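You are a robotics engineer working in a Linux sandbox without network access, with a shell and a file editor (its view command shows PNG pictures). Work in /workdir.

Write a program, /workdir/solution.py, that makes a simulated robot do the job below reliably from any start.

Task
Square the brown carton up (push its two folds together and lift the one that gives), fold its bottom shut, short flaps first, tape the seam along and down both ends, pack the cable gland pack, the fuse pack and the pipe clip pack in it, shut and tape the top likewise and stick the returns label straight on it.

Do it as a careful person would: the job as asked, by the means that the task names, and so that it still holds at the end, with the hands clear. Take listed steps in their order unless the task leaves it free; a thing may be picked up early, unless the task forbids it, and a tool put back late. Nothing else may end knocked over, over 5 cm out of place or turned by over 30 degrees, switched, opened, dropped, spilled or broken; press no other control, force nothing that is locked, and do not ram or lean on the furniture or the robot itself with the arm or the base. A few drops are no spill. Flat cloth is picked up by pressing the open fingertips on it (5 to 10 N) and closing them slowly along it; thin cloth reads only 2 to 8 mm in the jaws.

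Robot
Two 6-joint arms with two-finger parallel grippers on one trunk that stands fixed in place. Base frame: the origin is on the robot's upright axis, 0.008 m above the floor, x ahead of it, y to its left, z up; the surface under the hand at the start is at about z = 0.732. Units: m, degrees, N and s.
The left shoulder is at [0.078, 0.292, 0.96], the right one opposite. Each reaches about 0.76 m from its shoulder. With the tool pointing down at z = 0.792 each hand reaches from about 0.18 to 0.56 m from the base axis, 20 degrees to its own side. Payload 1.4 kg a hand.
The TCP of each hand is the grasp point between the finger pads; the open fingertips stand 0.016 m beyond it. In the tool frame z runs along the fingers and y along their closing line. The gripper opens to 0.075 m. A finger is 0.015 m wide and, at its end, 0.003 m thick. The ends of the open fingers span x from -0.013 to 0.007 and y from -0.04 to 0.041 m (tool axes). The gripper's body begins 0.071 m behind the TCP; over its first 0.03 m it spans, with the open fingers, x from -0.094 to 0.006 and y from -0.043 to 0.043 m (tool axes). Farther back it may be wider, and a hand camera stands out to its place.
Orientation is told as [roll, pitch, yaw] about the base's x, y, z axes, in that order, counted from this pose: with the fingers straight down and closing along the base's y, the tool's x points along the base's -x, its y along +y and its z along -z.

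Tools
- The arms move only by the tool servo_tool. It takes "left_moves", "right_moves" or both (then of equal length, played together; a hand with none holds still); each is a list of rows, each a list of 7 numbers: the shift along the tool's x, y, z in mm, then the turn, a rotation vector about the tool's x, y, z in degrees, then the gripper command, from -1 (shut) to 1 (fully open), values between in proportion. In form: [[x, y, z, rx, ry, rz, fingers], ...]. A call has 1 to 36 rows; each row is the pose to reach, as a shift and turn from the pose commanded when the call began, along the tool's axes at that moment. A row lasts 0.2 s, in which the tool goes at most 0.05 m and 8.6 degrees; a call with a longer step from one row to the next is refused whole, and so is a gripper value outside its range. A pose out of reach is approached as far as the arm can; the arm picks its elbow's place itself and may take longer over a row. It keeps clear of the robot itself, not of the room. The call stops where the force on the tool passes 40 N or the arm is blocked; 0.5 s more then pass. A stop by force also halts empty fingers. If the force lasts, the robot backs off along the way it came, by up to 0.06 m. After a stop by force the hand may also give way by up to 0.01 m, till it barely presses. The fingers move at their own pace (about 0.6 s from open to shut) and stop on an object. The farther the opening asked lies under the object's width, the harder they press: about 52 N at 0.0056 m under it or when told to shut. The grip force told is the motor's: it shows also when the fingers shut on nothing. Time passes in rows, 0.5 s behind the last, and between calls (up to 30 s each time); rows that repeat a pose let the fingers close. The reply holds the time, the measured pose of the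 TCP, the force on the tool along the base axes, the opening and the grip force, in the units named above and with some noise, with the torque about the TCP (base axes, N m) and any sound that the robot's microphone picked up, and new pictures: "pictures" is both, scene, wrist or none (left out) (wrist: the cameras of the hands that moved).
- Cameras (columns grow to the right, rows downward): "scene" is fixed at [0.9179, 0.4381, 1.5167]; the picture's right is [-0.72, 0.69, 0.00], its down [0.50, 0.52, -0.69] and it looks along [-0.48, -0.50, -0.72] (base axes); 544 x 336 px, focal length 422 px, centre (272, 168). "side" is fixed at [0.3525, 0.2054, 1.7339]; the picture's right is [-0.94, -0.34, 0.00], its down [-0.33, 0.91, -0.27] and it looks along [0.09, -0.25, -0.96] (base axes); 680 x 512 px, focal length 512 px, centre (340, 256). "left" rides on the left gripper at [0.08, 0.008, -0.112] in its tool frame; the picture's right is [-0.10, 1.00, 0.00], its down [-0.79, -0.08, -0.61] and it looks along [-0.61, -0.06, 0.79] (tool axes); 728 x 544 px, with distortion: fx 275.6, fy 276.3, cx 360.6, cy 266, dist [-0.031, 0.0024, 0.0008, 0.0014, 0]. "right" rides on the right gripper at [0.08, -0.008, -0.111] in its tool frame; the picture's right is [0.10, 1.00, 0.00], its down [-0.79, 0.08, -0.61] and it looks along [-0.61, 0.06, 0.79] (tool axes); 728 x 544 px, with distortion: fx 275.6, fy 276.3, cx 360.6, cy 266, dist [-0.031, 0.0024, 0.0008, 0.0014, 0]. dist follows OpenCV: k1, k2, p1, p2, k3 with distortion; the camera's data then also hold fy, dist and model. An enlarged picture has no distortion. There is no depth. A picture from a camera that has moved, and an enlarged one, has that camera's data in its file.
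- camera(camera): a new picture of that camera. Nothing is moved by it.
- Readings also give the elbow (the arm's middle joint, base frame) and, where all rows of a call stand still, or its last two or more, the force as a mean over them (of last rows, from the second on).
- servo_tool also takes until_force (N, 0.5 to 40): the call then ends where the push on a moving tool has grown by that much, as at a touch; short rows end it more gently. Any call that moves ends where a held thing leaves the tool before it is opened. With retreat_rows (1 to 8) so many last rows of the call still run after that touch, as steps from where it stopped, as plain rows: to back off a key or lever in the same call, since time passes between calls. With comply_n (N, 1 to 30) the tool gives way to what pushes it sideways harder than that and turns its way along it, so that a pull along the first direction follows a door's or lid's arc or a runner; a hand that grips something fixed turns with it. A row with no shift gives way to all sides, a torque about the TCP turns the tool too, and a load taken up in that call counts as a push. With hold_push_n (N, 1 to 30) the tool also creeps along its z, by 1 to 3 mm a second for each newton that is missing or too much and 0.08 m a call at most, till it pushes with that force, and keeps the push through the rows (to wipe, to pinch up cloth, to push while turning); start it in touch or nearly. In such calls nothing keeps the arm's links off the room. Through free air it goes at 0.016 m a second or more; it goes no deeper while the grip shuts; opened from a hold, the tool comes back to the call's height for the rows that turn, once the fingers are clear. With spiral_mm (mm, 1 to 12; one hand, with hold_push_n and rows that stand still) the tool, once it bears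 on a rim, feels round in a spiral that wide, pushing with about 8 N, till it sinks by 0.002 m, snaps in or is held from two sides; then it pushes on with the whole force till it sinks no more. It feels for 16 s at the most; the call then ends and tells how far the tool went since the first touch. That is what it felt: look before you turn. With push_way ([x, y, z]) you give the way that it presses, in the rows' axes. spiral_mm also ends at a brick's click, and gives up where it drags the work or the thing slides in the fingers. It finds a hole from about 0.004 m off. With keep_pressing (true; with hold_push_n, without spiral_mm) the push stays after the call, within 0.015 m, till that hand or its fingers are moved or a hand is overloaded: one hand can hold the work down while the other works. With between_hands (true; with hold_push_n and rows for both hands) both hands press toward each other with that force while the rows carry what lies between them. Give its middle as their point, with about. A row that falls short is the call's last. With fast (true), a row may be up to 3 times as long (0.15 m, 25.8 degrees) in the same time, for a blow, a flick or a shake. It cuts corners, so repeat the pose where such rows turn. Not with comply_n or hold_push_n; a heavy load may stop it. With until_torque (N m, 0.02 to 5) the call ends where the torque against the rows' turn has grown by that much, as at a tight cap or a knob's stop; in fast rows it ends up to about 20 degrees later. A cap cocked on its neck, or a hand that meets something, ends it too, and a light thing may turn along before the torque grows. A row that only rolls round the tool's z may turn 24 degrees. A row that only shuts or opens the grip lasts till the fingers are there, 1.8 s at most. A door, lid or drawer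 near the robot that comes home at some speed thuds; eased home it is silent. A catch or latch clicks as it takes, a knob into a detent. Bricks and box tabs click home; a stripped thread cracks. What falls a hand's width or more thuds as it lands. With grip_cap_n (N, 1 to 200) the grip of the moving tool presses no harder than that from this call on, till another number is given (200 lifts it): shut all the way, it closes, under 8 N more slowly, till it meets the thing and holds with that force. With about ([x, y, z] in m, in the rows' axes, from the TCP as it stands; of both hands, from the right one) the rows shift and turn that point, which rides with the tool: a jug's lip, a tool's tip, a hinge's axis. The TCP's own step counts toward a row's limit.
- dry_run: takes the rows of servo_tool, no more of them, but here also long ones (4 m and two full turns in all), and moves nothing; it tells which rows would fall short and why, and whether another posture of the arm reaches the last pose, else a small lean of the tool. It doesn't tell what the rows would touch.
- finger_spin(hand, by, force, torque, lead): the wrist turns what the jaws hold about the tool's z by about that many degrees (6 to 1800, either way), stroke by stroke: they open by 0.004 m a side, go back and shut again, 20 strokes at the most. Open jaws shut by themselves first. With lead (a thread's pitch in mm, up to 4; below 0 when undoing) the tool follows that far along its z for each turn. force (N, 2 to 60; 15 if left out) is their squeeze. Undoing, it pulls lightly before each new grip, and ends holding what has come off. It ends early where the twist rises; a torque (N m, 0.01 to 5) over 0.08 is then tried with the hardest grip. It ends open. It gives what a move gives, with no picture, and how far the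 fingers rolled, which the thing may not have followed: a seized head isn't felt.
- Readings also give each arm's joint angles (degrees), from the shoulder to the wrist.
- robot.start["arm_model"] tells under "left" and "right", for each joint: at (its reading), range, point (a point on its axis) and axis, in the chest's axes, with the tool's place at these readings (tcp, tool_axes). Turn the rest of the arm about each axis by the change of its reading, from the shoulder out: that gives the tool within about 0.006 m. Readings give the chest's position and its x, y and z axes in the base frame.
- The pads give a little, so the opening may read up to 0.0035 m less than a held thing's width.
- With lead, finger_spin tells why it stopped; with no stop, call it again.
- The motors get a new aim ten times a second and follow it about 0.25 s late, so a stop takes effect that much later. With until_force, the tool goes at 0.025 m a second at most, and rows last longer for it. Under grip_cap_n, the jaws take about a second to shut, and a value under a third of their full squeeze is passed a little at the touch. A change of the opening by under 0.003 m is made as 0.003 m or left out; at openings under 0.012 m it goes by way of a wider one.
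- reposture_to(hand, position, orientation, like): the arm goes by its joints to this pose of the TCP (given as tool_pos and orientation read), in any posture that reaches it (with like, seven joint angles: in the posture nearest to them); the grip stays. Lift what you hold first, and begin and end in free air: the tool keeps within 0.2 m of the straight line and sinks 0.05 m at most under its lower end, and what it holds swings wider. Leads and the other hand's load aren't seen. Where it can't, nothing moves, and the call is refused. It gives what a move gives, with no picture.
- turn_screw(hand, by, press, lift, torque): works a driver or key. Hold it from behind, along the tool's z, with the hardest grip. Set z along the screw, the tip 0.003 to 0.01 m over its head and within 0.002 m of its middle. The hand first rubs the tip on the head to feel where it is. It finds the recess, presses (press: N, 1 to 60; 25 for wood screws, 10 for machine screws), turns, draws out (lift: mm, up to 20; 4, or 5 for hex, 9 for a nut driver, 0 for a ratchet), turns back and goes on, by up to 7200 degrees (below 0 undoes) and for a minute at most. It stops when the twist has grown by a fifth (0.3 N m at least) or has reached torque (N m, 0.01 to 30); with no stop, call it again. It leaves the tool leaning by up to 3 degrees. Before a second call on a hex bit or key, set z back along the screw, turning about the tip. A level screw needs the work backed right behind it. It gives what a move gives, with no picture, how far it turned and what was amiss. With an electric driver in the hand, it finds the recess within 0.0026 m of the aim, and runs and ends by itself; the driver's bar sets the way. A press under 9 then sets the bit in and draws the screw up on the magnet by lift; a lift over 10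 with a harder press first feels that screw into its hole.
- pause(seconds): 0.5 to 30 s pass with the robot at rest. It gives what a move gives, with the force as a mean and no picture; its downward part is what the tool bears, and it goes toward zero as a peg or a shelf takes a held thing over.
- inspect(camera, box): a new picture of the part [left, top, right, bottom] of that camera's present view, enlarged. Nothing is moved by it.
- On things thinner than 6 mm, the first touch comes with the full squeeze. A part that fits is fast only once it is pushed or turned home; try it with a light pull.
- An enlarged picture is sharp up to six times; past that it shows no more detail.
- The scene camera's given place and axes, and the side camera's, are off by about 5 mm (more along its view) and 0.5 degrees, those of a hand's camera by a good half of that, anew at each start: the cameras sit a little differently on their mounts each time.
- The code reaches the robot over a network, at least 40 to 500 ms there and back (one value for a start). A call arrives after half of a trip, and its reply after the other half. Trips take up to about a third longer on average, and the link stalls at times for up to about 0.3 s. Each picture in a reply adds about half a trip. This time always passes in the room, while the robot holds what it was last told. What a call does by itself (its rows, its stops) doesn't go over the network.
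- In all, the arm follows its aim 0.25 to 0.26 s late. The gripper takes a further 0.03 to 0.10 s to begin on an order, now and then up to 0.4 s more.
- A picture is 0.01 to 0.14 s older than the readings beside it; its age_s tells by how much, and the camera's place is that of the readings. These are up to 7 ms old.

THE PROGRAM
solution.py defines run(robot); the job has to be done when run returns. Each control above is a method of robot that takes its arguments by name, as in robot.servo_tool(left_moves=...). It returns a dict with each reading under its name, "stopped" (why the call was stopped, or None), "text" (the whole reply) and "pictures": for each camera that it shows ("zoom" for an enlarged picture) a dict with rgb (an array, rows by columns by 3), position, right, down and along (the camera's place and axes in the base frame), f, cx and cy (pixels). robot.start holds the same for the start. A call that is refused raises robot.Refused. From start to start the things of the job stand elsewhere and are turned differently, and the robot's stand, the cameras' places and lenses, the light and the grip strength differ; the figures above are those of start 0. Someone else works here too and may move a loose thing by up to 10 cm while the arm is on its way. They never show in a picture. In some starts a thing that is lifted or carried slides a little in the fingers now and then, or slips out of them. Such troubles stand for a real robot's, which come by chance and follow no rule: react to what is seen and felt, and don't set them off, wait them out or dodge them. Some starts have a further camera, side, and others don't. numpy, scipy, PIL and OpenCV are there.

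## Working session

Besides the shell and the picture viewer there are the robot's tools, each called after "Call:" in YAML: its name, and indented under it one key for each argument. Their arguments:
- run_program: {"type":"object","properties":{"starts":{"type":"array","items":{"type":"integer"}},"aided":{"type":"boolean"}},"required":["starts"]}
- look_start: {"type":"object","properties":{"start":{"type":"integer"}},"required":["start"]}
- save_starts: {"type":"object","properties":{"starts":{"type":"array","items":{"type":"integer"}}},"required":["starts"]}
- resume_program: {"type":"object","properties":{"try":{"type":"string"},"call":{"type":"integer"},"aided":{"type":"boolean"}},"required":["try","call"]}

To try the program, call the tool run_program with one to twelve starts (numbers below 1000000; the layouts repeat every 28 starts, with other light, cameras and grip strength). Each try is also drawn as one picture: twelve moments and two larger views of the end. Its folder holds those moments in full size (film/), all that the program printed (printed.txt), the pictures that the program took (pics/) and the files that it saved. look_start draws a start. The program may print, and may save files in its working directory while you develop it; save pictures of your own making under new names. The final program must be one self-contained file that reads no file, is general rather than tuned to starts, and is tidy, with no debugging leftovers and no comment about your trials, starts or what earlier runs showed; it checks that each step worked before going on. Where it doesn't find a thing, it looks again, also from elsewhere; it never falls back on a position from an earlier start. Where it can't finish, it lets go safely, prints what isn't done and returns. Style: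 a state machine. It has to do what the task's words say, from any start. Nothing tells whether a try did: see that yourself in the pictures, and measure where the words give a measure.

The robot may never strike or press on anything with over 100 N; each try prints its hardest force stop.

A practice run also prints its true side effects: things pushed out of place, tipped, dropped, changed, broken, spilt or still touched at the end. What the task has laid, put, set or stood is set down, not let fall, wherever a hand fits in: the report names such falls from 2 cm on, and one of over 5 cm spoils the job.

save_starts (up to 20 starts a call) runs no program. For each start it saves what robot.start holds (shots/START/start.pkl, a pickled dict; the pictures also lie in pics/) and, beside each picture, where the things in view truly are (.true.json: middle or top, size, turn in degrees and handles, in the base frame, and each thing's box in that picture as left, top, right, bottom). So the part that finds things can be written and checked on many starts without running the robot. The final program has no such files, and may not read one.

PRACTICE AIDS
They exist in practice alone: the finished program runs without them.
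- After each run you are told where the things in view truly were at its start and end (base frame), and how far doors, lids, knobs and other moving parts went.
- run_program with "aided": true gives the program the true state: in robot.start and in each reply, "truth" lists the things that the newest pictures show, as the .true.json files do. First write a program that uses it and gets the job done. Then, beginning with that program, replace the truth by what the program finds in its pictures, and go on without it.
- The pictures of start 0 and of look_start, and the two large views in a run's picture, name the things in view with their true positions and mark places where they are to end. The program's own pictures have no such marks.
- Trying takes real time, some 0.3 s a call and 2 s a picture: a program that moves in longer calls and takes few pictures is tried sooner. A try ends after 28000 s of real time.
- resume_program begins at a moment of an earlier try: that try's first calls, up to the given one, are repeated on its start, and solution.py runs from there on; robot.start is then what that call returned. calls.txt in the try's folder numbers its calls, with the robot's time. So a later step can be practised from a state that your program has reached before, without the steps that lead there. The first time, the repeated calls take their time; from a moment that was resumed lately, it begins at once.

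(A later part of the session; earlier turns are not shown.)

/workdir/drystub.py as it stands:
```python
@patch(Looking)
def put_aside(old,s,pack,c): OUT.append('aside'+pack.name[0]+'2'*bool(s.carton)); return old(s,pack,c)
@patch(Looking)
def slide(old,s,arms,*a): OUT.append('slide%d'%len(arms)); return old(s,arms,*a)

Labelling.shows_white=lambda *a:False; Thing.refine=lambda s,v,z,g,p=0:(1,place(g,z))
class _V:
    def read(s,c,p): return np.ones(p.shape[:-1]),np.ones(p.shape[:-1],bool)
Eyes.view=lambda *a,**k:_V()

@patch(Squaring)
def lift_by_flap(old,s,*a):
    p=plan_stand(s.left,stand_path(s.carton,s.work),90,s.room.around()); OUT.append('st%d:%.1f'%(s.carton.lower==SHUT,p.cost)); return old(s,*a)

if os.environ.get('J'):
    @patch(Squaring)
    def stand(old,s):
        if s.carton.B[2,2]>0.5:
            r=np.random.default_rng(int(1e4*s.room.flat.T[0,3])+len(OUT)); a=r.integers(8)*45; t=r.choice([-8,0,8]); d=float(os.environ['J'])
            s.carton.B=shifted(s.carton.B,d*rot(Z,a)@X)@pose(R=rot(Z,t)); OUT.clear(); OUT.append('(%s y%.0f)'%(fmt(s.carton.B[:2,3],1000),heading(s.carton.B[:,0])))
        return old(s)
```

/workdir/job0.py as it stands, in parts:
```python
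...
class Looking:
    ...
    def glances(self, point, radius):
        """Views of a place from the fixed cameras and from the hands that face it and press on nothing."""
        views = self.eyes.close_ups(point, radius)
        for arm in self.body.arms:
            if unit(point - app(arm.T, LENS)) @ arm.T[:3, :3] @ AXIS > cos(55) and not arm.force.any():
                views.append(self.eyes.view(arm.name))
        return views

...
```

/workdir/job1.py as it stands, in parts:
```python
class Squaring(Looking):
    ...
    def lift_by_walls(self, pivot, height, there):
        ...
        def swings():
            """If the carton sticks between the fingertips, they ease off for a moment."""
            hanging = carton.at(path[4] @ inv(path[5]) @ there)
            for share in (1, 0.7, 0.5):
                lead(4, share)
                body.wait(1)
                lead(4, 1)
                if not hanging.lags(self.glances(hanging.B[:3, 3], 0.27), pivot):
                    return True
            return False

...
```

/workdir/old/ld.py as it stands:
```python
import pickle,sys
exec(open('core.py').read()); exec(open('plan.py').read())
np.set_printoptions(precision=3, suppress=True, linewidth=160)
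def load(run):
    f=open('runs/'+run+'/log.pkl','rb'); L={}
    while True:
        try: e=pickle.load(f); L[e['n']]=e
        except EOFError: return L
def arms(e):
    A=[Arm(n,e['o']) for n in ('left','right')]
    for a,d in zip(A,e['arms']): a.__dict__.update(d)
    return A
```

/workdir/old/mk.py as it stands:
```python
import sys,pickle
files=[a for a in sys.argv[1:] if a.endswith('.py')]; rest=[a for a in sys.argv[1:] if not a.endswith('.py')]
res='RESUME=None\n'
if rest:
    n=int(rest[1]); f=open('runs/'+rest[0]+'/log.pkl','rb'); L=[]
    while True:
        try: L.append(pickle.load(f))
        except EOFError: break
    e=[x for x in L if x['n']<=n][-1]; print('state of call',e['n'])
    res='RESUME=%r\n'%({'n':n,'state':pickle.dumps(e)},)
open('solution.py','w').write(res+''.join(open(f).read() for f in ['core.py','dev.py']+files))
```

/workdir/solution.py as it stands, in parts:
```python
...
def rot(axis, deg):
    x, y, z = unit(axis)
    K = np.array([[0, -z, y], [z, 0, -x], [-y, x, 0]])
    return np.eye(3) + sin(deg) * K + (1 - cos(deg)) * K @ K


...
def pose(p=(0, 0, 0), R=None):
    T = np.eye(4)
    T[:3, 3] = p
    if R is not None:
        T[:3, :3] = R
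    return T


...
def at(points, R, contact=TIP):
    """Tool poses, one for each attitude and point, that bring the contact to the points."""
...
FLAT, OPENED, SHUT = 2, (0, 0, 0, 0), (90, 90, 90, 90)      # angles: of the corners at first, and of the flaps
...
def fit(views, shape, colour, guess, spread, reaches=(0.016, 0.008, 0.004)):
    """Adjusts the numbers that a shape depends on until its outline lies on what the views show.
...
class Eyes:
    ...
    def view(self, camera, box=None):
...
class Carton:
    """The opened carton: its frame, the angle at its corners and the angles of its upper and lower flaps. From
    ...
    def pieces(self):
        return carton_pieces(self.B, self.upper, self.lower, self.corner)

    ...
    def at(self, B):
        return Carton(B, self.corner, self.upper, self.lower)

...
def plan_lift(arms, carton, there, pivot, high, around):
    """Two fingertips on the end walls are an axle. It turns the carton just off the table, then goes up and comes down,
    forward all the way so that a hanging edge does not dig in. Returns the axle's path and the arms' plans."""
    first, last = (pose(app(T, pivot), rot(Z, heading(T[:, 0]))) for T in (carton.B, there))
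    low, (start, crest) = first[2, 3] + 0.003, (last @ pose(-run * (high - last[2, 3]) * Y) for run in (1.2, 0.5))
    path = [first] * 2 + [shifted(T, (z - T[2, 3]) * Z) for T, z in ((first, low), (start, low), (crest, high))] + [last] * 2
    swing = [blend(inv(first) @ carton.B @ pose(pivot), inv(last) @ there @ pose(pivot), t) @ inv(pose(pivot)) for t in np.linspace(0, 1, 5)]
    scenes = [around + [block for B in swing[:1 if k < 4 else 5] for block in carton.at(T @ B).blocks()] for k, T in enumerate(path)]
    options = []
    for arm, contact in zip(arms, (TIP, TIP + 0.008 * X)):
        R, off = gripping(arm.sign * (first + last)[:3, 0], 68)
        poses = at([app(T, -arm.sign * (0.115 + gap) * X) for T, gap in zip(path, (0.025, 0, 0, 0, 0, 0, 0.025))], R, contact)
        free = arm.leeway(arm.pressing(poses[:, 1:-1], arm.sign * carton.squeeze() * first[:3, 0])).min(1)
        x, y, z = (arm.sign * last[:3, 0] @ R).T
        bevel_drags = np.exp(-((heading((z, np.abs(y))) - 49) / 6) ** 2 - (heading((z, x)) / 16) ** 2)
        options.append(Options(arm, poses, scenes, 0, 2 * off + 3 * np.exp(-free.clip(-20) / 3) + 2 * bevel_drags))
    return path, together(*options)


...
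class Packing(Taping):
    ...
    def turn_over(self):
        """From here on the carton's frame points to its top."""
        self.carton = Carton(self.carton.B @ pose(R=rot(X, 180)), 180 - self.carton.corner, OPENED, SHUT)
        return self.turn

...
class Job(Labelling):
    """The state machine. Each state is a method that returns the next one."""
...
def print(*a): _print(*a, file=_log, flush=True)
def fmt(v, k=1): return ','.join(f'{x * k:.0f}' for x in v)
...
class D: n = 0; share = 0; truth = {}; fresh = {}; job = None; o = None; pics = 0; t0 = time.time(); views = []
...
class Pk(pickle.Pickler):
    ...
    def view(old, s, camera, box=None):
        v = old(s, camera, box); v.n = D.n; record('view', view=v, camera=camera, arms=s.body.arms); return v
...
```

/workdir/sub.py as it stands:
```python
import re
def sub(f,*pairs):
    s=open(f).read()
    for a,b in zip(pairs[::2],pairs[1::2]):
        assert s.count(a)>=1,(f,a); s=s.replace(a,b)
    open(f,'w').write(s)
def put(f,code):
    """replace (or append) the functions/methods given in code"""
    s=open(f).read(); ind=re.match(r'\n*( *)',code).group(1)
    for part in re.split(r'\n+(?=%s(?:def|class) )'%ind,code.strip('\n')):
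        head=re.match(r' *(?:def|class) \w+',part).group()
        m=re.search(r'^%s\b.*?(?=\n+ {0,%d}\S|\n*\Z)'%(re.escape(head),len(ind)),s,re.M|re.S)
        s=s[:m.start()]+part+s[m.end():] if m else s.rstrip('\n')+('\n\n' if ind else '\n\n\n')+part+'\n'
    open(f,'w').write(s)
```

```bash
cd /workdir; echo "Carton.lags=lambda *a:False" >> drystub.py; cat > x4.py <<'E'

_lags=Carton.lags
def lags(self,views,pivot):
    def shape(x): return self.at(self.B @ pose(pivot, rot(X, x[2])) @ pose(np.r_[0, x[:2]] - pivot)).pieces()
    w=[JOB[0].eyes.view(a) for a in ('left','right')]
    for name,v in (('all',views+w),('fixed',views),('first',views[:1]),('left',w[:1]),('right',w[1:]),('first+w',views[:1]+w)):
        fits = [fit(v, shape, 'brown', [0, 0, lag], [0.015, 0.015, 15], (0.024, 0.012, 0.006)) for lag in (0, 25, 50, 75)]
        print('LAG',D.n,name,' | '.join('%s %.0f %.2f'%(fmt(x[:2],1000),x[2],s) for x,s in fits))
    return _lags(self,views,pivot)
Carton.lags=lags
JOB=[]; _turn=Job.turn
def turn(self):
    JOB.append(self)
    if self.carton.lower != SHUT: self.turn_over()
    return _turn(self)
Job.turn=turn
E
python3 mk.py 176_start463 'turn#0' until=stand x4.py; sed -i 's/ + 2 \* bevel_drags//' solution.py
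```

```text
resume 176_start463 390
```

Call:
resume_program:
  try: "176_start463"
  call: 390
  aided: true

```text
start 463: the program ran to its end; ended at 640 s after 38 calls; force stops 0; side effects: none; picture: runs/178_start463/film.png
truly, at the start (base frame, m): brown carton middle [0.357, -0.135, 0.746], turned -136.0 degrees; cable gland pack middle [0.362, 0.109, 0.764], turned 141.0 degrees; brown carton inside top [0.326, -0.103, 0.823], turned -136.0 degrees; fuse pack middle [0.441, 0.184, 0.754], turned -152.0 degrees; pipe clip pack middle [0.579, 0.113, 0.763], turned -135.0 degrees; returns label middle [0.625, 0.006, 0.819], turned -108.0 degrees; brown carton left wall middle [0.382, -0.111, 0.752], turned to 2.0 degrees (shut 90.0, open 0.0); brown carton front bottom flap middle [0.295, -0.072, 0.746], turned to 0.0 degrees (shut 90.0, open 0.0); brown carton left bottom flap middle [0.323, -0.05, 0.752], turned to 0.0 degrees (shut 90.0, open 0.0); brown carton back wall middle [0.249, -0.24, 0.755], turned to 178.0 degrees (shut 90.0, open 0.0); brown carton back bottom flap middle [0.187, -0.176, 0.755], turned to 0.0 degrees (shut 90.0, open 0.0); brown carton front top flap middle [0.418, -0.199, 0.746], turned to 0.0 degrees (shut 90.0, open 0.0); brown carton left top flap middle [0.441, -0.172, 0.752], turned to 0.0 degrees (shut 90.0, open 0.0); brown carton right bottom flap middle [0.165, -0.203, 0.748], turned to -0.0 degrees (shut 90.0, open 0.0); brown carton back top flap middle [0.311, -0.304, 0.755], turned to 0.0 degrees (shut 90.0, open 0.0); leaflet middle [0.569, -0.358, 0.877], turned -135.0 degrees
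truly, at the end (base frame, m): brown carton middle [0.428, -0.085, 0.899], turned -54.0 degrees; cable gland pack middle [0.579, 0.284, 0.764], turned 166.0 degrees; brown carton inside top [0.464, -0.059, 0.823], turned -54.0 degrees; fuse pack middle [0.694, 0.223, 0.754], turned -179.0 degrees; pipe clip pack middle [0.582, 0.117, 0.763], turned -139.0 degrees; returns label middle [0.625, 0.006, 0.819], turned -108.0 degrees; brown carton front top flap middle [0.356, -0.137, 0.898], turned to 1.4 degrees (shut 90.0, open 0.0); brown carton right top flap middle [0.426, -0.228, 0.823], turned to -0.1 degrees (shut 90.0, open 0.0); brown carton right wall middle [0.495, -0.178, 0.823], turned to 87.7 degrees (shut 90.0, open 0.0); brown carton left top flap middle [0.295, -0.047, 0.822], turned to -0.0 degrees (shut 90.0, open 0.0); brown carton back top flap middle [0.359, -0.142, 0.746], turned to 0.4 degrees (shut 90.0, open 0.0); leaflet middle [0.569, -0.358, 0.877], turned -135.0 degrees; brown carton front bottom flap middle [0.469, -0.056, 0.861], turned to 90.2 degrees (shut 90.0, open 0.0); brown carton right bottom flap middle [0.51, -0.12, 0.821], turned to 89.9 degrees (shut 90.0, open 0.0); brown carton left wall middle [0.364, 0.003, 0.822], turned to 87.7 degrees (shut 90.0, open 0.0); brown carton back wall middle [0.431, -0.09, 0.746], turned to 92.3 degrees (shut 90.0, open 0.0)
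truly, parts that move: brown carton left wall turns from 90 (shut) to 0 (open) degrees: 2 at the start, 2 to 87.7 on the way, 87.7 at the end; brown carton front bottom flap turns from 90 (shut) to 0 (open) degrees: 0 at the start, 0 to 90.3 on the way, 90.2 at the end; brown carton left bottom flap turns from 90 (shut) to 0 (open) degrees: 0 at the start, 0 to 90 on the way, 89.9 at the end; brown carton back wall turns from 90 (shut) to 0 (open) degrees: 178 at the start, 92.3 to 178 on the way, 92.3 at the end; brown carton back bottom flap turns from 90 (shut) to 0 (open) degrees: 0 at the start, 0 to 90.3 on the way, 90.2 at the end; brown carton front top flap turns from 90 (shut) to 0 (open) degrees: 0 at the start, 0 to 1.9 on the way, 1.4 at the end; brown carton left top flap turns from 90 (shut) to 0 (open) degrees: 0 at the start, 0 to 0 on the way, -0 at the end; brown carton right bottom flap turns from 90 (shut) to 0 (open) degrees: -0 at the start, -0 to 90 on the way, 89.9 at the end
```

```bash
cd /workdir; grep -B1 "LAG" runs/178_start463/log.txt | cut -c1-200; ls runs/178_start463/pics | tail -20
```

```text
  407 lead l 329,-15,933 e -7,-6,0 F 3,-4,3 g 0 | r 459,-196,942 e -3,4,3 F -5,8,0 g 0 # wall 88 bbf=90 fbf=90 lbf=90 rbf=90 @421,-88,919 y-51 t117 
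LAG 411 all 8,-38 -8 0.36 | 0,-26 22 0.21 | 8,4 63 0.51 | 8,4 63 0.50
LAG 411 fixed 9,-40 -9 0.42 | 11,-40 14 0.37 | 8,3 63 0.56 | 8,4 63 0.54
LAG 411 first 7,-32 12 0.44 | 9,-36 13 0.48 | 7,3 64 0.70 | 7,3 64 0.70
LAG 411 left -5,-70 -27 0.64 | 10,2 44 0.13 | -6,-4 54 0.69 | 14,9 68 0.55
LAG 411 right 11,-37 -21 0.40 | 11,-16 9 0.14 | 15,-1 51 0.54 | 33,30 76 0.45
LAG 411 first+w 7,-38 -9 0.33 | 6,-30 12 0.30 | 7,2 63 0.56 | 8,3 63 0.55
--
  414 lead l 330,-15,934 e -6,-6,1 F 3,-4,3 g 0 | r 459,-196,942 e -2,4,2 F -5,7,0 g 0 # wall 88 bbf=90 fbf=90 lbf=90 rbf=90 @408,-101,890 y-53 t169 
LAG 418 all 3,-2 7 0.50 | 3,1 10 0.49 | 13,0 56 0.24 | 13,1 56 0.24
LAG 418 fixed 4,-4 5 0.43 | 4,-5 5 0.48 | 11,-5 55 0.26 | 16,11 69 0.24
LAG 418 first 6,-13 -3 0.61 | 3,2 13 0.54 | 10,-6 55 0.50 | 10,-5 55 0.53
LAG 418 left 3,-4 6 0.80 | 17,3 27 0.43 | -10,2 41 0.13 | 42,-2 79 0.29
LAG 418 right 0,7 14 0.79 | 2,8 18 0.70 | 4,8 15 0.76 | 5,9 19 0.54
LAG 418 first+w 4,-3 7 0.57 | 3,2 13 0.55 | -1,-0 48 0.22 | 13,1 56 0.33
455_left.json
455_left.png
456_right.json
456_right.png
461_zoom.json
461_zoom.png
462_zoom.json
462_zoom.png
463_left.json
463_left.png
464_right.json
464_right.png
471_zoom.json
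471_zoom.png
472_zoom.json
472_zoom.png
473_left.json
473_left.png
474_right.json
474_right.png
```

```bash
cd /workdir; python3 - <<'E'
from sub import *
sub('job1.py','''                if not hanging.lags(self.glances(hanging.B[:3, 3], 0.27), pivot):
''','''                views = self.glances(hanging.B[:3, 3], 0.27) + [self.eyes.view(arm.name) for arm in body.arms]
                if not hanging.lags(views, pivot):
''')
E
python3 mk.py; ./da all 2>&1 | tail -30 | cut -c1-250
```

```text
0 ;1 ;2 ;3 ;4 ;5 ;6 ;7 ;8 st0:6.3 ;9 ;10 ;11 ;12 ;13 ;14 ;15 ;16 ;17 st0:3.0 ;18 ;19 ;20 ;21 ;22 ;23 ;24 ;25 ;26 ;27 slide1 ;31 ;55 slide1 ;57 ;66 ;69 st0:3.6 asidep2;71 st0:4.5 ;90 st0:5.0 st1:3.4;290 ;294 ;304 st0:3.2 ;
```

Call:
run_program:
  starts: [465,466,467,468,469,470,471,472]
  aided: true

```text
start 465: the program ran to its end; ended at 963 s after 698 calls; force stops 0; side effects: none; picture: runs/179_start465/film.png
truly, at the start (base frame, m): brown carton middle [0.468, 0.028, 0.751], turned -73.0 degrees; cable gland pack middle [0.383, 0.209, 0.77], turned 0.0 degrees; brown carton inside top [0.425, 0.015, 0.828], turned -73.0 degrees; fuse pack middle [0.486, 0.23, 0.76], turned -74.0 degrees; pipe clip pack middle [0.488, 0.44, 0.769], turned -58.0 degrees; returns label middle [0.614, 0.271, 0.825], turned -113.0 degrees; brown carton left bottom flap middle [0.376, 0.037, 0.758], turned to 0.0 degrees (shut 90.0, open 0.0); brown carton front bottom flap middle [0.383, 0.002, 0.751], turned to 0.0 degrees (shut 90.0, open 0.0); brown carton back bottom flap middle [0.427, -0.141, 0.761], turned to 0.0 degrees (shut 90.0, open 0.0); brown carton left wall middle [0.457, 0.062, 0.758], turned to 2.0 degrees (shut 90.0, open 0.0); brown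 carton back wall middle [0.512, -0.115, 0.761], turned to 178.0 degrees (shut 90.0, open 0.0); brown carton left top flap middle [0.538, 0.087, 0.758], turned to 0.0 degrees (shut 90.0, open 0.0); brown carton front top flap middle [0.552, 0.055, 0.751], turned to 0.0 degrees (shut 90.0, open 0.0); brown carton back top flap middle [0.597, -0.089, 0.761], turned to 0.0 degrees (shut 90.0, open 0.0); label feeder middle [0.638, 0.262, 0.787], turned -113.0 degrees
truly, at the end (base frame, m): brown carton middle [0.528, -0.041, 0.802], turned -42.0 degrees; cable gland pack middle [0.546, -0.101, 0.777], turned -45.0 degrees; brown carton inside top [0.476, -0.098, 0.757], turned -42.0 degrees; fuse pack middle [0.533, -0.143, 0.806], turned -42.0 degrees; pipe clip pack middle [0.494, -0.15, 0.776], turned -40.0 degrees; returns label middle [0.502, -0.077, 0.855], turned -132.0 degrees; brown carton back top flap middle [0.453, -0.13, 0.853], turned to 90.2 degrees (shut 90.0, open 0.0); brown carton back wall middle [0.428, -0.158, 0.802], turned to 91.8 degrees (shut 90.0, open 0.0); brown carton left top flap middle [0.424, -0.049, 0.849], turned to 90.0 degrees (shut 90.0, open 0.0); brown carton right top flap middle [0.531, -0.15, 0.849], turned to 90.0 degrees (shut 90.0, open 0.0); brown carton front top flap middle [0.502, -0.07, 0.853], turned to 90.3 degrees (shut 90.0, open 0.0); brown carton back bottom flap middle [0.453, -0.13, 0.751], turned to 90.0 degrees (shut 90.0, open 0.0); brown carton left wall middle [0.395, -0.025, 0.802], turned to 88.2 degrees (shut 90.0, open 0.0); brown carton right wall middle [0.56, -0.175, 0.802], turned to 88.2 degrees (shut 90.0, open 0.0); brown carton left bottom flap middle [0.424, -0.049, 0.755], turned to 89.7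 degrees (shut 90.0, open 0.0); brown carton front bottom flap middle [0.502, -0.07, 0.751], turned to 90.0 degrees (shut 90.0, open 0.0)
truly, parts that move: brown carton left bottom flap turns from 90 (shut) to 0 (open) degrees: 0 at the start, 0 to 109.7 on the way, 89.7 at the end; brown carton front bottom flap turns from 90 (shut) to 0 (open) degrees: 0 at the start, 0 to 90.3 on the way, 90 at the end; brown carton back bottom flap turns from 90 (shut) to 0 (open) degrees: 0 at the start, -7.5 to 90.3 on the way, 90 at the end; brown carton left wall turns from 90 (shut) to 0 (open) degrees: 2 at the start, 2 to 135 on the way, 88.2 at the end; brown carton back wall turns from 90 (shut) to 0 (open) degrees: 178 at the start, 45 to 178 on the way, 91.8 at the end; brown carton left top flap turns from 90 (shut) to 0 (open) degrees: 0 at the start, -0.2 to 112.6 on the way, 90 at the end; brown carton front top flap turns from 90 (shut) to 0 (open) degrees: 0 at the start, -8.3 to 90.3 on the way, 90.3 at the end; brown carton back top flap turns from 90 (shut) to 0 (open) degrees: 0 at the start, 0 to 90.3 on the way, 90.2 at the end

start 466: the program ran to its end; ended at 1175 s after 815 calls; force stops 0; side effects: none; picture: runs/179_start466/film.png
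truly, at the start (base frame, m): brown carton middle [0.478, -0.11, 0.745], turned -101.0 degrees; cable gland pack middle [0.404, 0.27, 0.763], turned -130.0 degrees; brown carton inside top [0.434, -0.101, 0.822], turned -101.0 degrees; fuse pack middle [0.537, 0.034, 0.753], turned 172.0 degrees; pipe clip pack middle [0.553, 0.306, 0.762], turned -66.0 degrees; returns label middle [0.634, 0.129, 0.819], turned -101.0 degrees; brown carton back bottom flap middle [0.361, -0.239, 0.754], turned to 0.0 degrees (shut 90.0, open 0.0); brown carton front bottom flap middle [0.391, -0.092, 0.745], turned to 0.0 degrees (shut 90.0, open 0.0); brown carton left bottom flap middle [0.402, -0.059, 0.752], turned to 0.0 degrees (shut 90.0, open 0.0); brown carton back wall middle [0.448, -0.257, 0.754], turned to 178.0 degrees (shut 90.0, open 0.0); brown carton left wall middle [0.485, -0.076, 0.752], turned to 2.0 degrees (shut 90.0, open 0.0); brown carton back top flap middle [0.535, -0.275, 0.754], turned to 0.0 degrees (shut 90.0, open 0.0); brown carton front top flap middle [0.565, -0.128, 0.745], turned to 0.0 degrees (shut 90.0, open 0.0); brown carton left top flap middle [0.568, -0.093, 0.752], turned to 0.0 degrees (shut 90.0, open 0.0)
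truly, at the end (base frame, m): brown carton middle [0.494, -0.029, 0.796], turned -43.0 degrees; cable gland pack middle [0.502, -0.088, 0.77], turned 133.0 degrees; brown carton inside top [0.442, -0.085, 0.751], turned -43.0 degrees; fuse pack middle [0.477, -0.12, 0.8], turned 134.0 degrees; pipe clip pack middle [0.455, -0.141, 0.769], turned -40.0 degrees; returns label middle [0.466, -0.063, 0.849], turned -134.0 degrees; brown carton back top flap middle [0.419, -0.117, 0.846], turned to 90.2 degrees (shut 90.0, open 0.0); brown carton back wall middle [0.393, -0.145, 0.796], turned to 92.1 degrees (shut 90.0, open 0.0); brown carton right top flap middle [0.497, -0.138, 0.843], turned to 90.0 degrees (shut 90.0, open 0.0); brown carton left top flap middle [0.391, -0.036, 0.843], turned to 90.0 degrees (shut 90.0, open 0.0); brown carton front top flap middle [0.468, -0.057, 0.846], turned to 90.3 degrees (shut 90.0, open 0.0); brown carton right wall middle [0.526, -0.163, 0.796], turned to 87.9 degrees (shut 90.0, open 0.0); brown carton back bottom flap middle [0.419, -0.117, 0.745], turned to 90.0 degrees (shut 90.0, open 0.0); brown carton left wall middle [0.362, -0.011, 0.796], turned to 87.9 degrees (shut 90.0, open 0.0); blue tape gun middle [0.403, -0.546, 0.772], turned -2.0 degrees; brown carton left bottom flap middle [0.391, -0.036, 0.749], turned to 89.7 degrees (shut 90.0, open 0.0)
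truly, parts that move: brown carton back bottom flap turns from 90 (shut) to 0 (open) degrees: 0 at the start, -7.7 to 90.3 on the way, 90 at the end; brown carton front bottom flap turns from 90 (shut) to 0 (open) degrees: 0 at the start, -2.4 to 90.3 on the way, 90 at the end; brown carton left bottom flap turns from 90 (shut) to 0 (open) degrees: 0 at the start, 0 to 115.5 on the way, 89.7 at the end; brown carton back wall turns from 90 (shut) to 0 (open) degrees: 178 at the start, 45 to 178 on the way, 92.1 at the end; brown carton left wall turns from 90 (shut) to 0 (open) degrees: 2 at the start, 2 to 135 on the way, 87.9 at the end; brown carton back top flap turns from 90 (shut) to 0 (open) degrees: 0 at the start, -0.3 to 90.3 on the way, 90.2 at the end; brown carton front top flap turns from 90 (shut) to 0 (open) degrees: 0 at the start, -8.6 to 90.3 on the way, 90.3 at the end; brown carton left top flap turns from 90 (shut) to 0 (open) degrees: 0 at the start, 0 to 115.1 on the way, 90 at the end

start 467: the program ran to its end; ended at 998 s after 736 calls; force stops 0; side effects: none; picture: runs/179_start467/film.png
truly, at the start (base frame, m): cable gland pack middle [0.333, 0.147, 0.765], turned -81.0 degrees; brown carton inside top [0.438, -0.106, 0.824], turned -93.0 degrees; fuse pack middle [0.45, 0.123, 0.755], turned -141.0 degrees; pipe clip pack middle [0.387, 0.307, 0.764], turned -129.0 degrees; returns label middle [0.557, 0.201, 0.821], turned -91.0 degrees; brown carton left bottom flap middle [0.399, -0.069, 0.754], turned to 0.0 degrees (shut 90.0, open 0.0); brown carton front bottom flap middle [0.394, -0.104, 0.747], turned to 0.0 degrees (shut 90.0, open 0.0); brown carton left wall middle [0.484, -0.073,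 0.754], turned to 2.0 degrees (shut 90.0, open 0.0); brown carton back bottom flap middle [0.387, -0.254, 0.756], turned to 0.0 degrees (shut 90.0, open 0.0); brown carton right bottom flap middle [0.389, -0.289, 0.75], turned to -0.0 degrees (shut 90.0, open 0.0); brown carton back wall middle [0.476, -0.258, 0.756], turned to 178.0 degrees (shut 90.0, open 0.0); brown carton left top flap middle [0.569, -0.077, 0.754], turned to 0.0 degrees (shut 90.0, open 0.0); brown carton front top flap middle [0.571, -0.112, 0.747], turned to 0.0 degrees (shut 90.0, open 0.0); brown carton right wall middle [0.474, -0.293, 0.75], turned to 2.0 degrees (shut 90.0, open 0.0); label feeder middle [0.583, 0.2, 0.783], turned -91.0 degrees; brown carton back top flap middle [0.565, -0.262, 0.756], turned to 0.0 degrees (shut 90.0, open 0.0)
truly, at the end (base frame, m): brown carton middle [0.485, -0.039, 0.798], turned -43.0 degrees; cable gland pack middle [0.488, -0.098, 0.772], turned -45.0 degrees; brown carton inside top [0.433, -0.095, 0.753], turned -43.0 degrees; fuse pack middle [0.473, -0.133, 0.802], turned 136.0 degrees; pipe clip pack middle [0.448, -0.15, 0.771], turned 136.0 degrees; returns label middle [0.456, -0.069, 0.851], turned -133.0 degrees; brown carton back top flap middle [0.41, -0.127, 0.848], turned to 90.2 degrees (shut 90.0, open 0.0); brown carton back wall middle [0.384, -0.154, 0.798], turned to 92.1 degrees (shut 90.0, open 0.0); brown carton right top flap middle [0.488, -0.148, 0.845], turned to 90.0 degrees (shut 90.0, open 0.0); brown carton left top flap middle [0.382, -0.045, 0.845], turned to 90.0 degrees (shut 90.0, open 0.0); brown carton front top flap middle [0.459, -0.067, 0.848], turned to 90.3 degrees (shut 90.0, open 0.0); brown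 carton right wall middle [0.516, -0.173, 0.798], turned to 87.9 degrees (shut 90.0, open 0.0); brown carton back bottom flap middle [0.41, -0.127, 0.747], turned to 90.0 degrees (shut 90.0, open 0.0); brown carton left wall middle [0.353, -0.02, 0.798], turned to 87.9 degrees (shut 90.0, open 0.0); brown carton left bottom flap middle [0.382, -0.045, 0.751], turned to 89.7 degrees (shut 90.0, open 0.0); label feeder middle [0.583, 0.2, 0.783], turned -91.0 degrees
truly, parts that move: brown carton left bottom flap turns from 90 (shut) to 0 (open) degrees: 0 at the start, 0 to 113.1 on the way, 89.7 at the end; brown carton front bottom flap turns from 90 (shut) to 0 (open) degrees: 0 at the start, 0 to 90.3 on the way, 90 at the end; brown carton left wall turns from 90 (shut) to 0 (open) degrees: 2 at the start, 2 to 135 on the way, 87.9 at the end; brown carton back bottom flap turns from 90 (shut) to 0 (open) degrees: 0 at the start, -8.1 to 90.3 on the way, 90 at the end; brown carton right bottom flap turns from 90 (shut) to 0 (open) degrees: -0 at the start, -0 to 114.4 on the way, 89.7 at the end; brown carton back wall turns from 90 (shut) to 0 (open) degrees: 178 at the start, 45 to 178 on the way, 92.1 at the end; brown carton left top flap turns from 90 (shut) to 0 (open) degrees: 0 at the start, 0 to 115.9 on the way, 90 at the end; brown carton front top flap turns from 90 (shut) to 0 (open) degrees: 0 at the start, -8.5 to 90.3 on the way, 90.3 at the end

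start 468: the program ran to its end; ended at 1302 s after 900 calls; force stops 0; side effects: none; picture: runs/179_start468/film.png
truly, at the start (base frame, m): brown carton middle [0.435, -0.019, 0.738], turned -68.0 degrees; cable gland pack middle [0.222, 0.295, 0.756], turned 113.0 degrees; brown carton inside top [0.394, -0.036, 0.815], turned -68.0 degrees; fuse pack middle [0.321, 0.326, 0.746], turned 40.0 degrees; pipe clip pack middle [0.415, 0.523, 0.755], turned 49.0 degrees; returns label middle [0.495, 0.363, 0.811], turned -74.0 degrees; brown carton left bottom flap middle [0.343, -0.019, 0.744], turned to 0.0 degrees (shut 90.0, open 0.0); brown carton front bottom flap middle [0.353, -0.053, 0.738], turned to 0.0 degrees (shut 90.0, open 0.0); brown carton left wall middle [0.422, 0.013, 0.744], turned to 2.0 degrees (shut 90.0, open 0.0); brown carton back bottom flap middle [0.41, -0.191, 0.747], turned to 0.0 degrees (shut 90.0, open 0.0); brown carton left top flap middle [0.5, 0.046, 0.744], turned to 0.0 degrees (shut 90.0, open 0.0); label feeder middle [0.519, 0.37, 0.774], turned -74.0 degrees; brown carton front top flap middle [0.517, 0.015, 0.738], turned to 0.0 degrees (shut 90.0, open 0.0); brown carton back wall middle [0.492, -0.158, 0.747], turned to 178.0 degrees (shut 90.0, open 0.0); brown carton right bottom flap middle [0.427, -0.222, 0.74], turned to -0.0 degrees (shut 90.0, open 0.0); brown carton right wall middle [0.506, -0.19, 0.74], turned to 2.0 degrees (shut 90.0, open 0.0)
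truly, at the end (base frame, m): brown carton middle [0.5, -0.031, 0.788], turned -43.0 degrees; cable gland pack middle [0.507, -0.091, 0.763], turned -46.0 degrees; brown carton inside top [0.447, -0.087, 0.744], turned -43.0 degrees; fuse pack middle [0.487, -0.122, 0.793], turned -44.0 degrees; returns label middle [0.472, -0.059, 0.841], turned -133.0 degrees; brown carton back top flap middle [0.424, -0.118, 0.839], turned to 90.2 degrees (shut 90.0, open 0.0); brown carton back wall middle [0.398, -0.146, 0.788], turned to 91.8 degrees (shut 90.0, open 0.0); brown carton right top flap middle [0.502, -0.14, 0.835], turned to 90.0 degrees (shut 90.0, open 0.0); brown carton left top flap middle [0.396, -0.037, 0.835], turned to 90.0 degrees (shut 90.0, open 0.0); label feeder middle [0.52, 0.37, 0.774], turned -74.0 degrees; brown carton front top flap middle [0.474, -0.059, 0.839], turned to 90.3 degrees (shut 90.0, open 0.0); brown carton right wall middle [0.53, -0.165, 0.788], turned to 88.2 degrees (shut 90.0, open 0.0); brown carton back bottom flap middle [0.424, -0.118, 0.738], turned to 90.0 degrees (shut 90.0, open 0.0); brown carton left wall middle [0.367, -0.012, 0.788], turned to 88.2 degrees (shut 90.0, open 0.0); brown carton left bottom flap middle [0.396, -0.037, 0.742], turned to 89.7 degrees (shut 90.0, open 0.0); blue tape gun middle [0.595, -0.333, 0.765], turned 28.0 degrees
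truly, parts that move: brown carton left bottom flap turns from 90 (shut) to 0 (open) degrees: 0 at the start, 0 to 118.8 on the way, 89.7 at the end; brown carton front bottom flap turns from 90 (shut) to 0 (open) degrees: 0 at the start, -1.7 to 90.3 on the way, 90 at the end; brown carton left wall turns from 90 (shut) to 0 (open) degrees: 2 at the start, 2 to 135 on the way, 88.2 at the end; brown carton back bottom flap turns from 90 (shut) to 0 (open) degrees: 0 at the start, -16 to 90.3 on the way, 90 at the end; brown carton left top flap turns from 90 (shut) to 0 (open) degrees: 0 at the start, 0 to 115.9 on the way, 90 at the end; brown carton front top flap turns from 90 (shut) to 0 (open) degrees: 0 at the start, -9.6 to 90.3 on the way, 90.3 at the end; brown carton back wall turns from 90 (shut) to 0 (open) degrees: 178 at the start, 45 to 178 on the way, 91.8 at the end; brown carton right bottom flap turns from 90 (shut) to 0 (open) degrees: -0 at the start, -0 to 112.9 on the way, 89.7 at the end

start 469: the program ran to its end; ended at 1062 s after 816 calls; force stops 0; side effects: none; picture: runs/179_start469/film.png
truly, at the start (base frame, m): brown carton middle [0.396, -0.005, 0.733], turned -69.0 degrees; cable gland pack middle [0.306, 0.358, 0.751], turned -68.0 degrees; brown carton inside top [0.354, -0.021, 0.81], turned -69.0 degrees; fuse pack middle [0.484, 0.485, 0.741], turned -54.0 degrees; pipe clip pack middle [0.546, 0.209, 0.75], turned 132.0 degrees; returns label middle [0.544, 0.347, 0.806], turned -82.0 degrees; brown carton left bottom flap middle [0.304, -0.003, 0.739], turned to 0.0 degrees (shut 90.0, open 0.0); brown carton front bottom flap middle [0.313, -0.037, 0.733], turned to 0.0 degrees (shut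 90.0, open 0.0); brown carton left wall middle [0.383, 0.028, 0.739], turned to 2.0 degrees (shut 90.0, open 0.0); brown carton back bottom flap middle [0.368, -0.177, 0.742], turned to 0.0 degrees (shut 90.0, open 0.0); brown carton left top flap middle [0.462, 0.058, 0.739], turned to 0.0 degrees (shut 90.0, open 0.0); brown carton back wall middle [0.45, -0.145, 0.742], turned to 178.0 degrees (shut 90.0, open 0.0); brown carton front top flap middle [0.479, 0.027, 0.733], turned to 0.0 degrees (shut 90.0, open 0.0); brown carton back top flap middle [0.533, -0.113, 0.742], turned to 0.0 degrees (shut 90.0, open 0.0)
truly, at the end (base frame, m): brown carton middle [0.494, -0.026, 0.784], turned -42.0 degrees; cable gland pack middle [0.506, -0.083, 0.758], turned -50.0 degrees; brown carton inside top [0.443, -0.083, 0.739], turned -42.0 degrees; fuse pack middle [0.484, -0.115, 0.788], turned -43.0 degrees; pipe clip pack middle [0.454, -0.137, 0.757], turned 141.0 degrees; returns label middle [0.468, -0.059, 0.836], turned -131.0 degrees; brown carton back top flap middle [0.42, -0.115, 0.834], turned to 90.2 degrees (shut 90.0, open 0.0); brown carton back wall middle [0.394, -0.143, 0.784], turned to 92.0 degrees (shut 90.0, open 0.0); brown carton right top flap middle [0.498, -0.135, 0.83], turned to 90.0 degrees (shut 90.0, open 0.0); brown carton left top flap middle [0.391, -0.034, 0.83], turned to 90.0 degrees (shut 90.0, open 0.0); brown carton front top flap middle [0.469, -0.054, 0.834], turned to 90.3 degrees (shut 90.0, open 0.0); brown carton right wall middle [0.527, -0.16, 0.784], turned to 88.0 degrees (shut 90.0, open 0.0); brown carton back bottom flap middle [0.42, -0.115, 0.733], turned to 90.0 degrees (shut 90.0, open 0.0); label feeder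 middle [0.569, 0.351, 0.769], turned -82.0 degrees; brown carton left wall middle [0.362, -0.009, 0.784], turned to 88.0 degrees (shut 90.0, open 0.0); brown carton left bottom flap middle [0.391, -0.034, 0.737], turned to 89.7 degrees (shut 90.0, open 0.0)
truly, parts that move: brown carton left bottom flap turns from 90 (shut) to 0 (open) degrees: 0 at the start, 0 to 117.2 on the way, 89.7 at the end; brown carton front bottom flap turns from 90 (shut) to 0 (open) degrees: 0 at the start, -3.1 to 90.3 on the way, 90 at the end; brown carton left wall turns from 90 (shut) to 0 (open) degrees: 2 at the start, 2 to 135 on the way, 88 at the end; brown carton back bottom flap turns from 90 (shut) to 0 (open) degrees: 0 at the start, -15.3 to 90.3 on the way, 90 at the end; brown carton left top flap turns from 90 (shut) to 0 (open) degrees: 0 at the start, 0 to 117.1 on the way, 90 at the end; brown carton back wall turns from 90 (shut) to 0 (open) degrees: 178 at the start, 45 to 178 on the way, 92 at the end; brown carton front top flap turns from 90 (shut) to 0 (open) degrees: 0 at the start, -10.1 to 90.3 on the way, 90.3 at the end; brown carton back top flap turns from 90 (shut) to 0 (open) degrees: 0 at the start, -1.8 to 90.3 on the way, 90.2 at the end

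start 470: the program ran to its end; ended at 981 s after 712 calls; force stops 0; side effects: none; picture: runs/179_start470/film.png
truly, at the start (base frame, m): brown carton middle [0.388, 0.018, 0.745], turned -83.0 degrees; cable gland pack middle [0.335, 0.222, 0.763], turned -67.0 degrees; brown carton inside top [0.344, 0.013, 0.821], turned -83.0 degrees; fuse pack middle [0.437, 0.198, 0.753], turned -172.0 degrees; pipe clip pack middle [0.287, 0.366, 0.762], turned -46.0 degrees; returns label middle [0.553, 0.252, 0.818], turned -97.0 degrees; brown carton front bottom flap middle [0.3, 0.007, 0.745], turned to 0.0 degrees (shut 90.0, open 0.0); brown carton left bottom flap middle [0.299, 0.043, 0.751], turned to 0.0 degrees (shut 90.0, open 0.0); brown carton back bottom flap middle [0.318, -0.141, 0.754], turned to 0.0 degrees (shut 90.0, open 0.0); brown carton left wall middle [0.384, 0.053, 0.751], turned to 2.0 degrees (shut 90.0, open 0.0); brown carton back wall middle [0.406, -0.131, 0.754], turned to 178.0 degrees (shut 90.0, open 0.0); brown carton right bottom flap middle [0.326, -0.176, 0.747], turned to -0.0 degrees (shut 90.0, open 0.0); brown carton right wall middle [0.41, -0.166, 0.747], turned to 2.0 degrees (shut 90.0, open 0.0); brown carton left top flap middle [0.468, 0.063, 0.751], turned to 0.0 degrees (shut 90.0, open 0.0); brown carton front top flap middle [0.476, 0.029, 0.745], turned to 0.0 degrees (shut 90.0, open 0.0); brown carton back top flap middle [0.494, -0.12, 0.754], turned to 0.0 degrees (shut 90.0, open 0.0)
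truly, at the end (base frame, m): brown carton middle [0.487, -0.025, 0.795], turned -43.0 degrees; cable gland pack middle [0.497, -0.083, 0.77], turned -51.0 degrees; brown carton inside top [0.435, -0.081, 0.751], turned -43.0 degrees; pipe clip pack middle [0.446, -0.134, 0.769], turned -37.0 degrees; returns label middle [0.465, -0.06, 0.848], turned -133.0 degrees; brown carton back top flap middle [0.412, -0.112, 0.846], turned to 90.2 degrees (shut 90.0, open 0.0); brown carton back wall middle [0.386, -0.14, 0.795], turned to 92.0 degrees (shut 90.0, open 0.0); brown carton right top flap middle [0.489, -0.134, 0.842], turned to 90.0 degrees (shut 90.0, open 0.0); brown carton left top flap middle [0.384, -0.031, 0.842], turned to 90.0 degrees (shut 90.0, open 0.0); brown carton front top flap middle [0.461, -0.053, 0.846], turned to 90.3 degrees (shut 90.0, open 0.0); brown carton right wall middle [0.518, -0.159, 0.795], turned to 88.0 degrees (shut 90.0, open 0.0); brown carton back bottom flap middle [0.412, -0.112, 0.745], turned to 90.0 degrees (shut 90.0, open 0.0); brown carton left wall middle [0.355, -0.006, 0.795], turned to 88.0 degrees (shut 90.0, open 0.0); label feeder middle [0.579, 0.249, 0.78], turned -97.0 degrees; brown carton left bottom flap middle [0.384, -0.031, 0.748], turned to 89.7 degrees (shut 90.0, open 0.0); brown carton front bottom flap middle [0.461, -0.053, 0.745], turned to 90.0 degrees (shut 90.0, open 0.0)
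truly, parts that move: brown carton front bottom flap turns from 90 (shut) to 0 (open) degrees: 0 at the start, -3.2 to 90.3 on the way, 90 at the end; brown carton left bottom flap turns from 90 (shut) to 0 (open) degrees: 0 at the start, 0 to 117.3 on the way, 89.7 at the end; brown carton back bottom flap turns from 90 (shut) to 0 (open) degrees: 0 at the start, -9 to 90.3 on the way, 90 at the end; brown carton left wall turns from 90 (shut) to 0 (open) degrees: 2 at the start, 2 to 135 on the way, 88 at the end; brown carton back wall turns from 90 (shut) to 0 (open) degrees: 178 at the start, 45 to 178 on the way, 92 at the end; brown carton right bottom flap turns from 90 (shut) to 0 (open) degrees: -0 at the start, -0 to 112.5 on the way, 89.7 at the end; brown carton right wall turns from 90 (shut) to 0 (open) degrees: 2 at the start, 2 to 135 on the way, 88 at the end; brown carton left top flap turns from 90 (shut) to 0 (open) degrees: 0 at the start, 0 to 117.9 on the way, 90 at the end

start 471: the program ran to its end; ended at 985 s after 702 calls; force stops 0; side effects: none; picture: runs/179_start471/film.png
truly, at the start (base frame, m): cable gland pack middle [0.325, 0.29, 0.762], turned -86.0 degrees; brown carton inside top [0.493, 0.094, 0.82], turned -111.0 degrees; fuse pack middle [0.514, 0.427, 0.752], turned 118.0 degrees; pipe clip pack middle [0.372, 0.435, 0.761], turned -1.0 degrees; returns label middle [0.554, 0.307, 0.817], turned -88.0 degrees; brown carton back bottom flap middle [0.398, -0.03, 0.752], turned to 0.0 degrees (shut 90.0, open 0.0); brown carton right bottom flap middle [0.389, -0.064, 0.746], turned to -0.0 degrees (shut 90.0, open 0.0); brown carton front bottom flap middle [0.452, 0.11, 0.743], turned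 to 0.0 degrees (shut 90.0, open 0.0); brown carton back wall middle [0.481, -0.062, 0.752], turned to 178.0 degrees (shut 90.0, open 0.0); brown carton right wall middle [0.468, -0.094, 0.746], turned to 2.0 degrees (shut 90.0, open 0.0); label feeder middle [0.58, 0.308, 0.779], turned -88.0 degrees; brown carton left bottom flap middle [0.468, 0.142, 0.75], turned to 0.0 degrees (shut 90.0, open 0.0); brown carton left wall middle [0.548, 0.111, 0.75], turned to 2.0 degrees (shut 90.0, open 0.0); brown carton back top flap middle [0.564, -0.094, 0.752], turned to 0.0 degrees (shut 90.0, open 0.0); brown carton right top flap middle [0.547, -0.125, 0.746], turned to -0.0 degrees (shut 90.0, open 0.0); brown carton front top flap middle [0.618, 0.046, 0.743], turned to 0.0 degrees (shut 90.0, open 0.0)
truly, at the end (base frame, m): brown carton middle [0.484, -0.038, 0.794], turned -43.0 degrees; cable gland pack middle [0.496, -0.096, 0.769], turned -47.0 degrees; brown carton inside top [0.432, -0.094, 0.749], turned -43.0 degrees; fuse pack middle [0.472, -0.132, 0.798], turned 135.0 degrees; pipe clip pack middle [0.443, -0.148, 0.768], turned -42.0 degrees; returns label middle [0.456, -0.067, 0.847], turned -133.0 degrees; brown carton back top flap middle [0.409, -0.126, 0.845], turned to 90.2 degrees (shut 90.0, open 0.0); brown carton back wall middle [0.383, -0.153, 0.794], turned to 92.1 degrees (shut 90.0, open 0.0); brown carton right top flap middle [0.486, -0.147, 0.841], turned to 90.0 degrees (shut 90.0, open 0.0); brown carton left top flap middle [0.381, -0.044, 0.841], turned to 90.0 degrees (shut 90.0, open 0.0); brown carton front top flap middle [0.458, -0.066, 0.844], turned to 90.3 degrees (shut 90.0, open 0.0); brown carton right wall middle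 [0.515, -0.173, 0.794], turned to 87.9 degrees (shut 90.0, open 0.0); blue tape gun middle [0.488, -0.402, 0.771], turned 12.0 degrees; brown carton back bottom flap middle [0.409, -0.126, 0.743], turned to 90.0 degrees (shut 90.0, open 0.0); brown carton left wall middle [0.352, -0.019, 0.794], turned to 87.9 degrees (shut 90.0, open 0.0); label feeder middle [0.58, 0.308, 0.779], turned -88.0 degrees
truly, parts that move: brown carton back bottom flap turns from 90 (shut) to 0 (open) degrees: 0 at the start, -13.2 to 90.3 on the way, 90 at the end; brown carton right bottom flap turns from 90 (shut) to 0 (open) degrees: -0 at the start, -0 to 117.6 on the way, 89.7 at the end; brown carton front bottom flap turns from 90 (shut) to 0 (open) degrees: 0 at the start, -2.6 to 90.3 on the way, 90 at the end; brown carton back wall turns from 90 (shut) to 0 (open) degrees: 178 at the start, 45 to 178 on the way, 92.1 at the end; brown carton right wall turns from 90 (shut) to 0 (open) degrees: 2 at the start, 2 to 135 on the way, 87.9 at the end; brown carton left bottom flap turns from 90 (shut) to 0 (open) degrees: 0 at the start, 0 to 113.3 on the way, 89.7 at the end; brown carton left wall turns from 90 (shut) to 0 (open) degrees: 2 at the start, 2 to 135 on the way, 87.9 at the end; brown carton back top flap turns from 90 (shut) to 0 (open) degrees: 0 at the start, -0.5 to 90.3 on the way, 90.2 at the end

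start 472: the program ran to its end; ended at 1009 s after 756 calls; force stops 0; side effects: none; picture: runs/179_start472/film.png
truly, at the start (base frame, m): brown carton middle [0.387, -0.242, 0.741], turned -105.0 degrees; cable gland pack middle [0.33, 0.02, 0.76], turned 42.0 degrees; brown carton inside top [0.343, -0.231, 0.818], turned -105.0 degrees; fuse pack middle [0.451, -0.008, 0.75], turned -155.0 degrees; pipe clip pack middle [0.535, 0.15, 0.759], turned 135.0 degrees; returns label middle [0.63, -0.014, 0.815], turned -109.0 degrees; brown carton left bottom flap middle [0.313, -0.186, 0.748], turned to 0.0 degrees (shut 90.0, open 0.0); brown carton front bottom flap middle [0.301, -0.219, 0.741], turned to 0.0 degrees (shut 90.0, open 0.0); brown carton left wall middle [0.396, -0.208, 0.748], turned to 2.0 degrees (shut 90.0, open 0.0); brown carton left top flap middle [0.478, -0.23, 0.748], turned to 0.0 degrees (shut 90.0, open 0.0); brown carton back bottom flap middle [0.262, -0.364, 0.75], turned to 0.0 degrees (shut 90.0, open 0.0); brown carton front top flap middle [0.473, -0.265, 0.741], turned to 0.0 degrees (shut 90.0, open 0.0); brown carton back wall middle [0.348, -0.387, 0.75], turned to 178.0 degrees (shut 90.0, open 0.0); brown carton right bottom flap middle [0.257, -0.399, 0.744], turned to -0.0 degrees (shut 90.0, open 0.0); brown carton right wall middle [0.339, -0.421, 0.744], turned to 2.0 degrees (shut 90.0, open 0.0); brown carton back top flap middle [0.434, -0.41, 0.75], turned to 0.0 degrees (shut 90.0, open 0.0)
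truly, at the end (base frame, m): brown carton middle [0.473, -0.06, 0.792], turned -44.0 degrees; cable gland pack middle [0.477, -0.117, 0.767], turned -52.0 degrees; brown carton inside top [0.419, -0.114, 0.747], turned -44.0 degrees; fuse pack middle [0.455, -0.151, 0.796], turned 135.0 degrees; pipe clip pack middle [0.436, -0.177, 0.766], turned 138.0 degrees; returns label middle [0.445, -0.093, 0.845], turned -134.0 degrees; brown carton back top flap middle [0.396, -0.146, 0.843], turned to 90.2 degrees (shut 90.0, open 0.0); brown carton back wall middle [0.369, -0.173, 0.792], turned to 92.1 degrees (shut 90.0, open 0.0); brown carton right top flap middle [0.472, -0.169, 0.839], turned to 90.0 degrees (shut 90.0, open 0.0); brown carton left top flap middle [0.369, -0.064, 0.839], turned to 90.0 degrees (shut 90.0, open 0.0); brown carton front top flap middle [0.446, -0.087, 0.842], turned to 90.3 degrees (shut 90.0, open 0.0); brown carton right wall middle [0.5, -0.195, 0.792], turned to 87.9 degrees (shut 90.0, open 0.0); brown carton back bottom flap middle [0.396, -0.146, 0.741], turned to 90.0 degrees (shut 90.0, open 0.0); brown carton left wall middle [0.341, -0.038, 0.792], turned to 87.9 degrees (shut 90.0, open 0.0); brown carton left bottom flap middle [0.369, -0.064, 0.745], turned to 89.7 degrees (shut 90.0, open 0.0); brown carton front bottom flap middle [0.446, -0.087, 0.741], turned to 90.0 degrees (shut 90.0, open 0.0)
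truly, parts that move: brown carton left bottom flap turns from 90 (shut) to 0 (open) degrees: 0 at the start, 0 to 112.9 on the way, 89.7 at the end; brown carton front bottom flap turns from 90 (shut) to 0 (open) degrees: 0 at the start, 0 to 90.3 on the way, 90 at the end; brown carton left wall turns from 90 (shut) to 0 (open) degrees: 2 at the start, 2 to 135 on the way, 87.9 at the end; brown carton left top flap turns from 90 (shut) to 0 (open) degrees: 0 at the start, 0 to 114.3 on the way, 90 at the end; brown carton back bottom flap turns from 90 (shut) to 0 (open) degrees: 0 at the start, -12.5 to 90.3 on the way, 90 at the end; brown carton front top flap turns from 90 (shut) to 0 (open) degrees: 0 at the start, -8.8 to 90.3 on the way, 90.3 at the end; brown carton back wall turns from 90 (shut) to 0 (open) degrees: 178 at the start, 45 to 178 on the way, 92.1 at the end; brown carton right bottom flap turns from 90 (shut) to 0 (open) degrees: -0 at the start, -0 to 113.5 on the way, 89.7 at the end
```

```bash
cd /workdir; ./sm 179; python3 tn2.py 179 | cut -c1-170
```

```text
465: END in check_label@688 698 1257s (0 events)
466: turn_gun@131 !STOP 139 row 9 (right hand): the held thing left the tool | !SOUND 139 [thud] | !SETBACK 140 an arm has been stopped [turn_gun, put, travel, go, move, play, play] | finish_tape@612 !SETBACK 642 the tape has torn on the way [finish_tape] | END in check_label@805 815 1519s (4 events)
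467: arrange@52 !STOP 83 row 5 (left hand): the held thing left the tool | !SETBACK 84 an arm has been stopped [arrange, put_aside, put, travel, go, move, play, play] | END in check_label@726 736 1305s (2 events)
468: take_pack@369 !SETBACK 400 the left arm has no room [take_pack, fetch, plan_packing, rate_holds, __init__] | take_pack@403 !SETBACK 491 the cable gland pack cannot be taken [take_pack, put_aside, fetch] | take_pack@494 !SHORT 502 left  row 5 (row 5: the arm would meet the robots body; short by 0.007 m and 0.0 degrees) | !SETBACK 503 an arm has fallen short [take_pack, fetch, go, move, play, play] | END in check_label@890 900 1570s (5 events)
469: square@71 !SETBACK 81 a finger has slipped off its fold [square, prise, squeeze] | END in check_label@806 816 1418s (1 events)
470: END in check_label@702 712 1270s (0 events)
471: END in check_label@692 702 1279s (0 events)
472: END in check_label@746 756 1318s (0 events)
179_465      2 -7/21 20/-58 | -16/7 30/-44 e 8,12 3,-4 | -18/9 29/-44 e 2,-4 6,4 [91, 90, 152, 179]
179_466      3 -16/11 25/-53 | -22/-3 22/-38 e 6,8 -1,-0 | -22/-2 21/-37 e 4,7 2,-2 [92, 93, 150, 174]
179_467      1 -13/20 36/54 | -18/3 13/40 e 4,7 1,2 | -19/3 13/40 e 3,6 3,2 [92, 93, 160, 155]
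179_468      6 -18/16 34/54 | -17/-2 13/41 e 7,13 -3,-3 | -20/-2 14/40 e -0,-2 3,4 [91, 90, 148, 149]
179_469      0 -20/19 30/51 | -19/5 12/40 e 3,4 1,-2 | -19/4 14/40 e 4,6 2,1 [92, 91, 145, 178]
179_470      2 -14/17 31/51 | -18/4 13/40 e 5,5 -1,-1 | -19/3 14/40 e 1,1 4,2 [92, 92, 144, 160]
179_471      3 -15/12 32/53 | -22/-2 12/41 e 7,7 -2,-0 | -24/0 13/39 e -0,-6 4,5 [91, 91, 152, 150]
179_472      1 -14/26 22/-58 | -16/11 30/-44 e 3,6 2,1 | -16/9 29/-44 e 3,9 3,-2 [91, 93, 157, 175]
```

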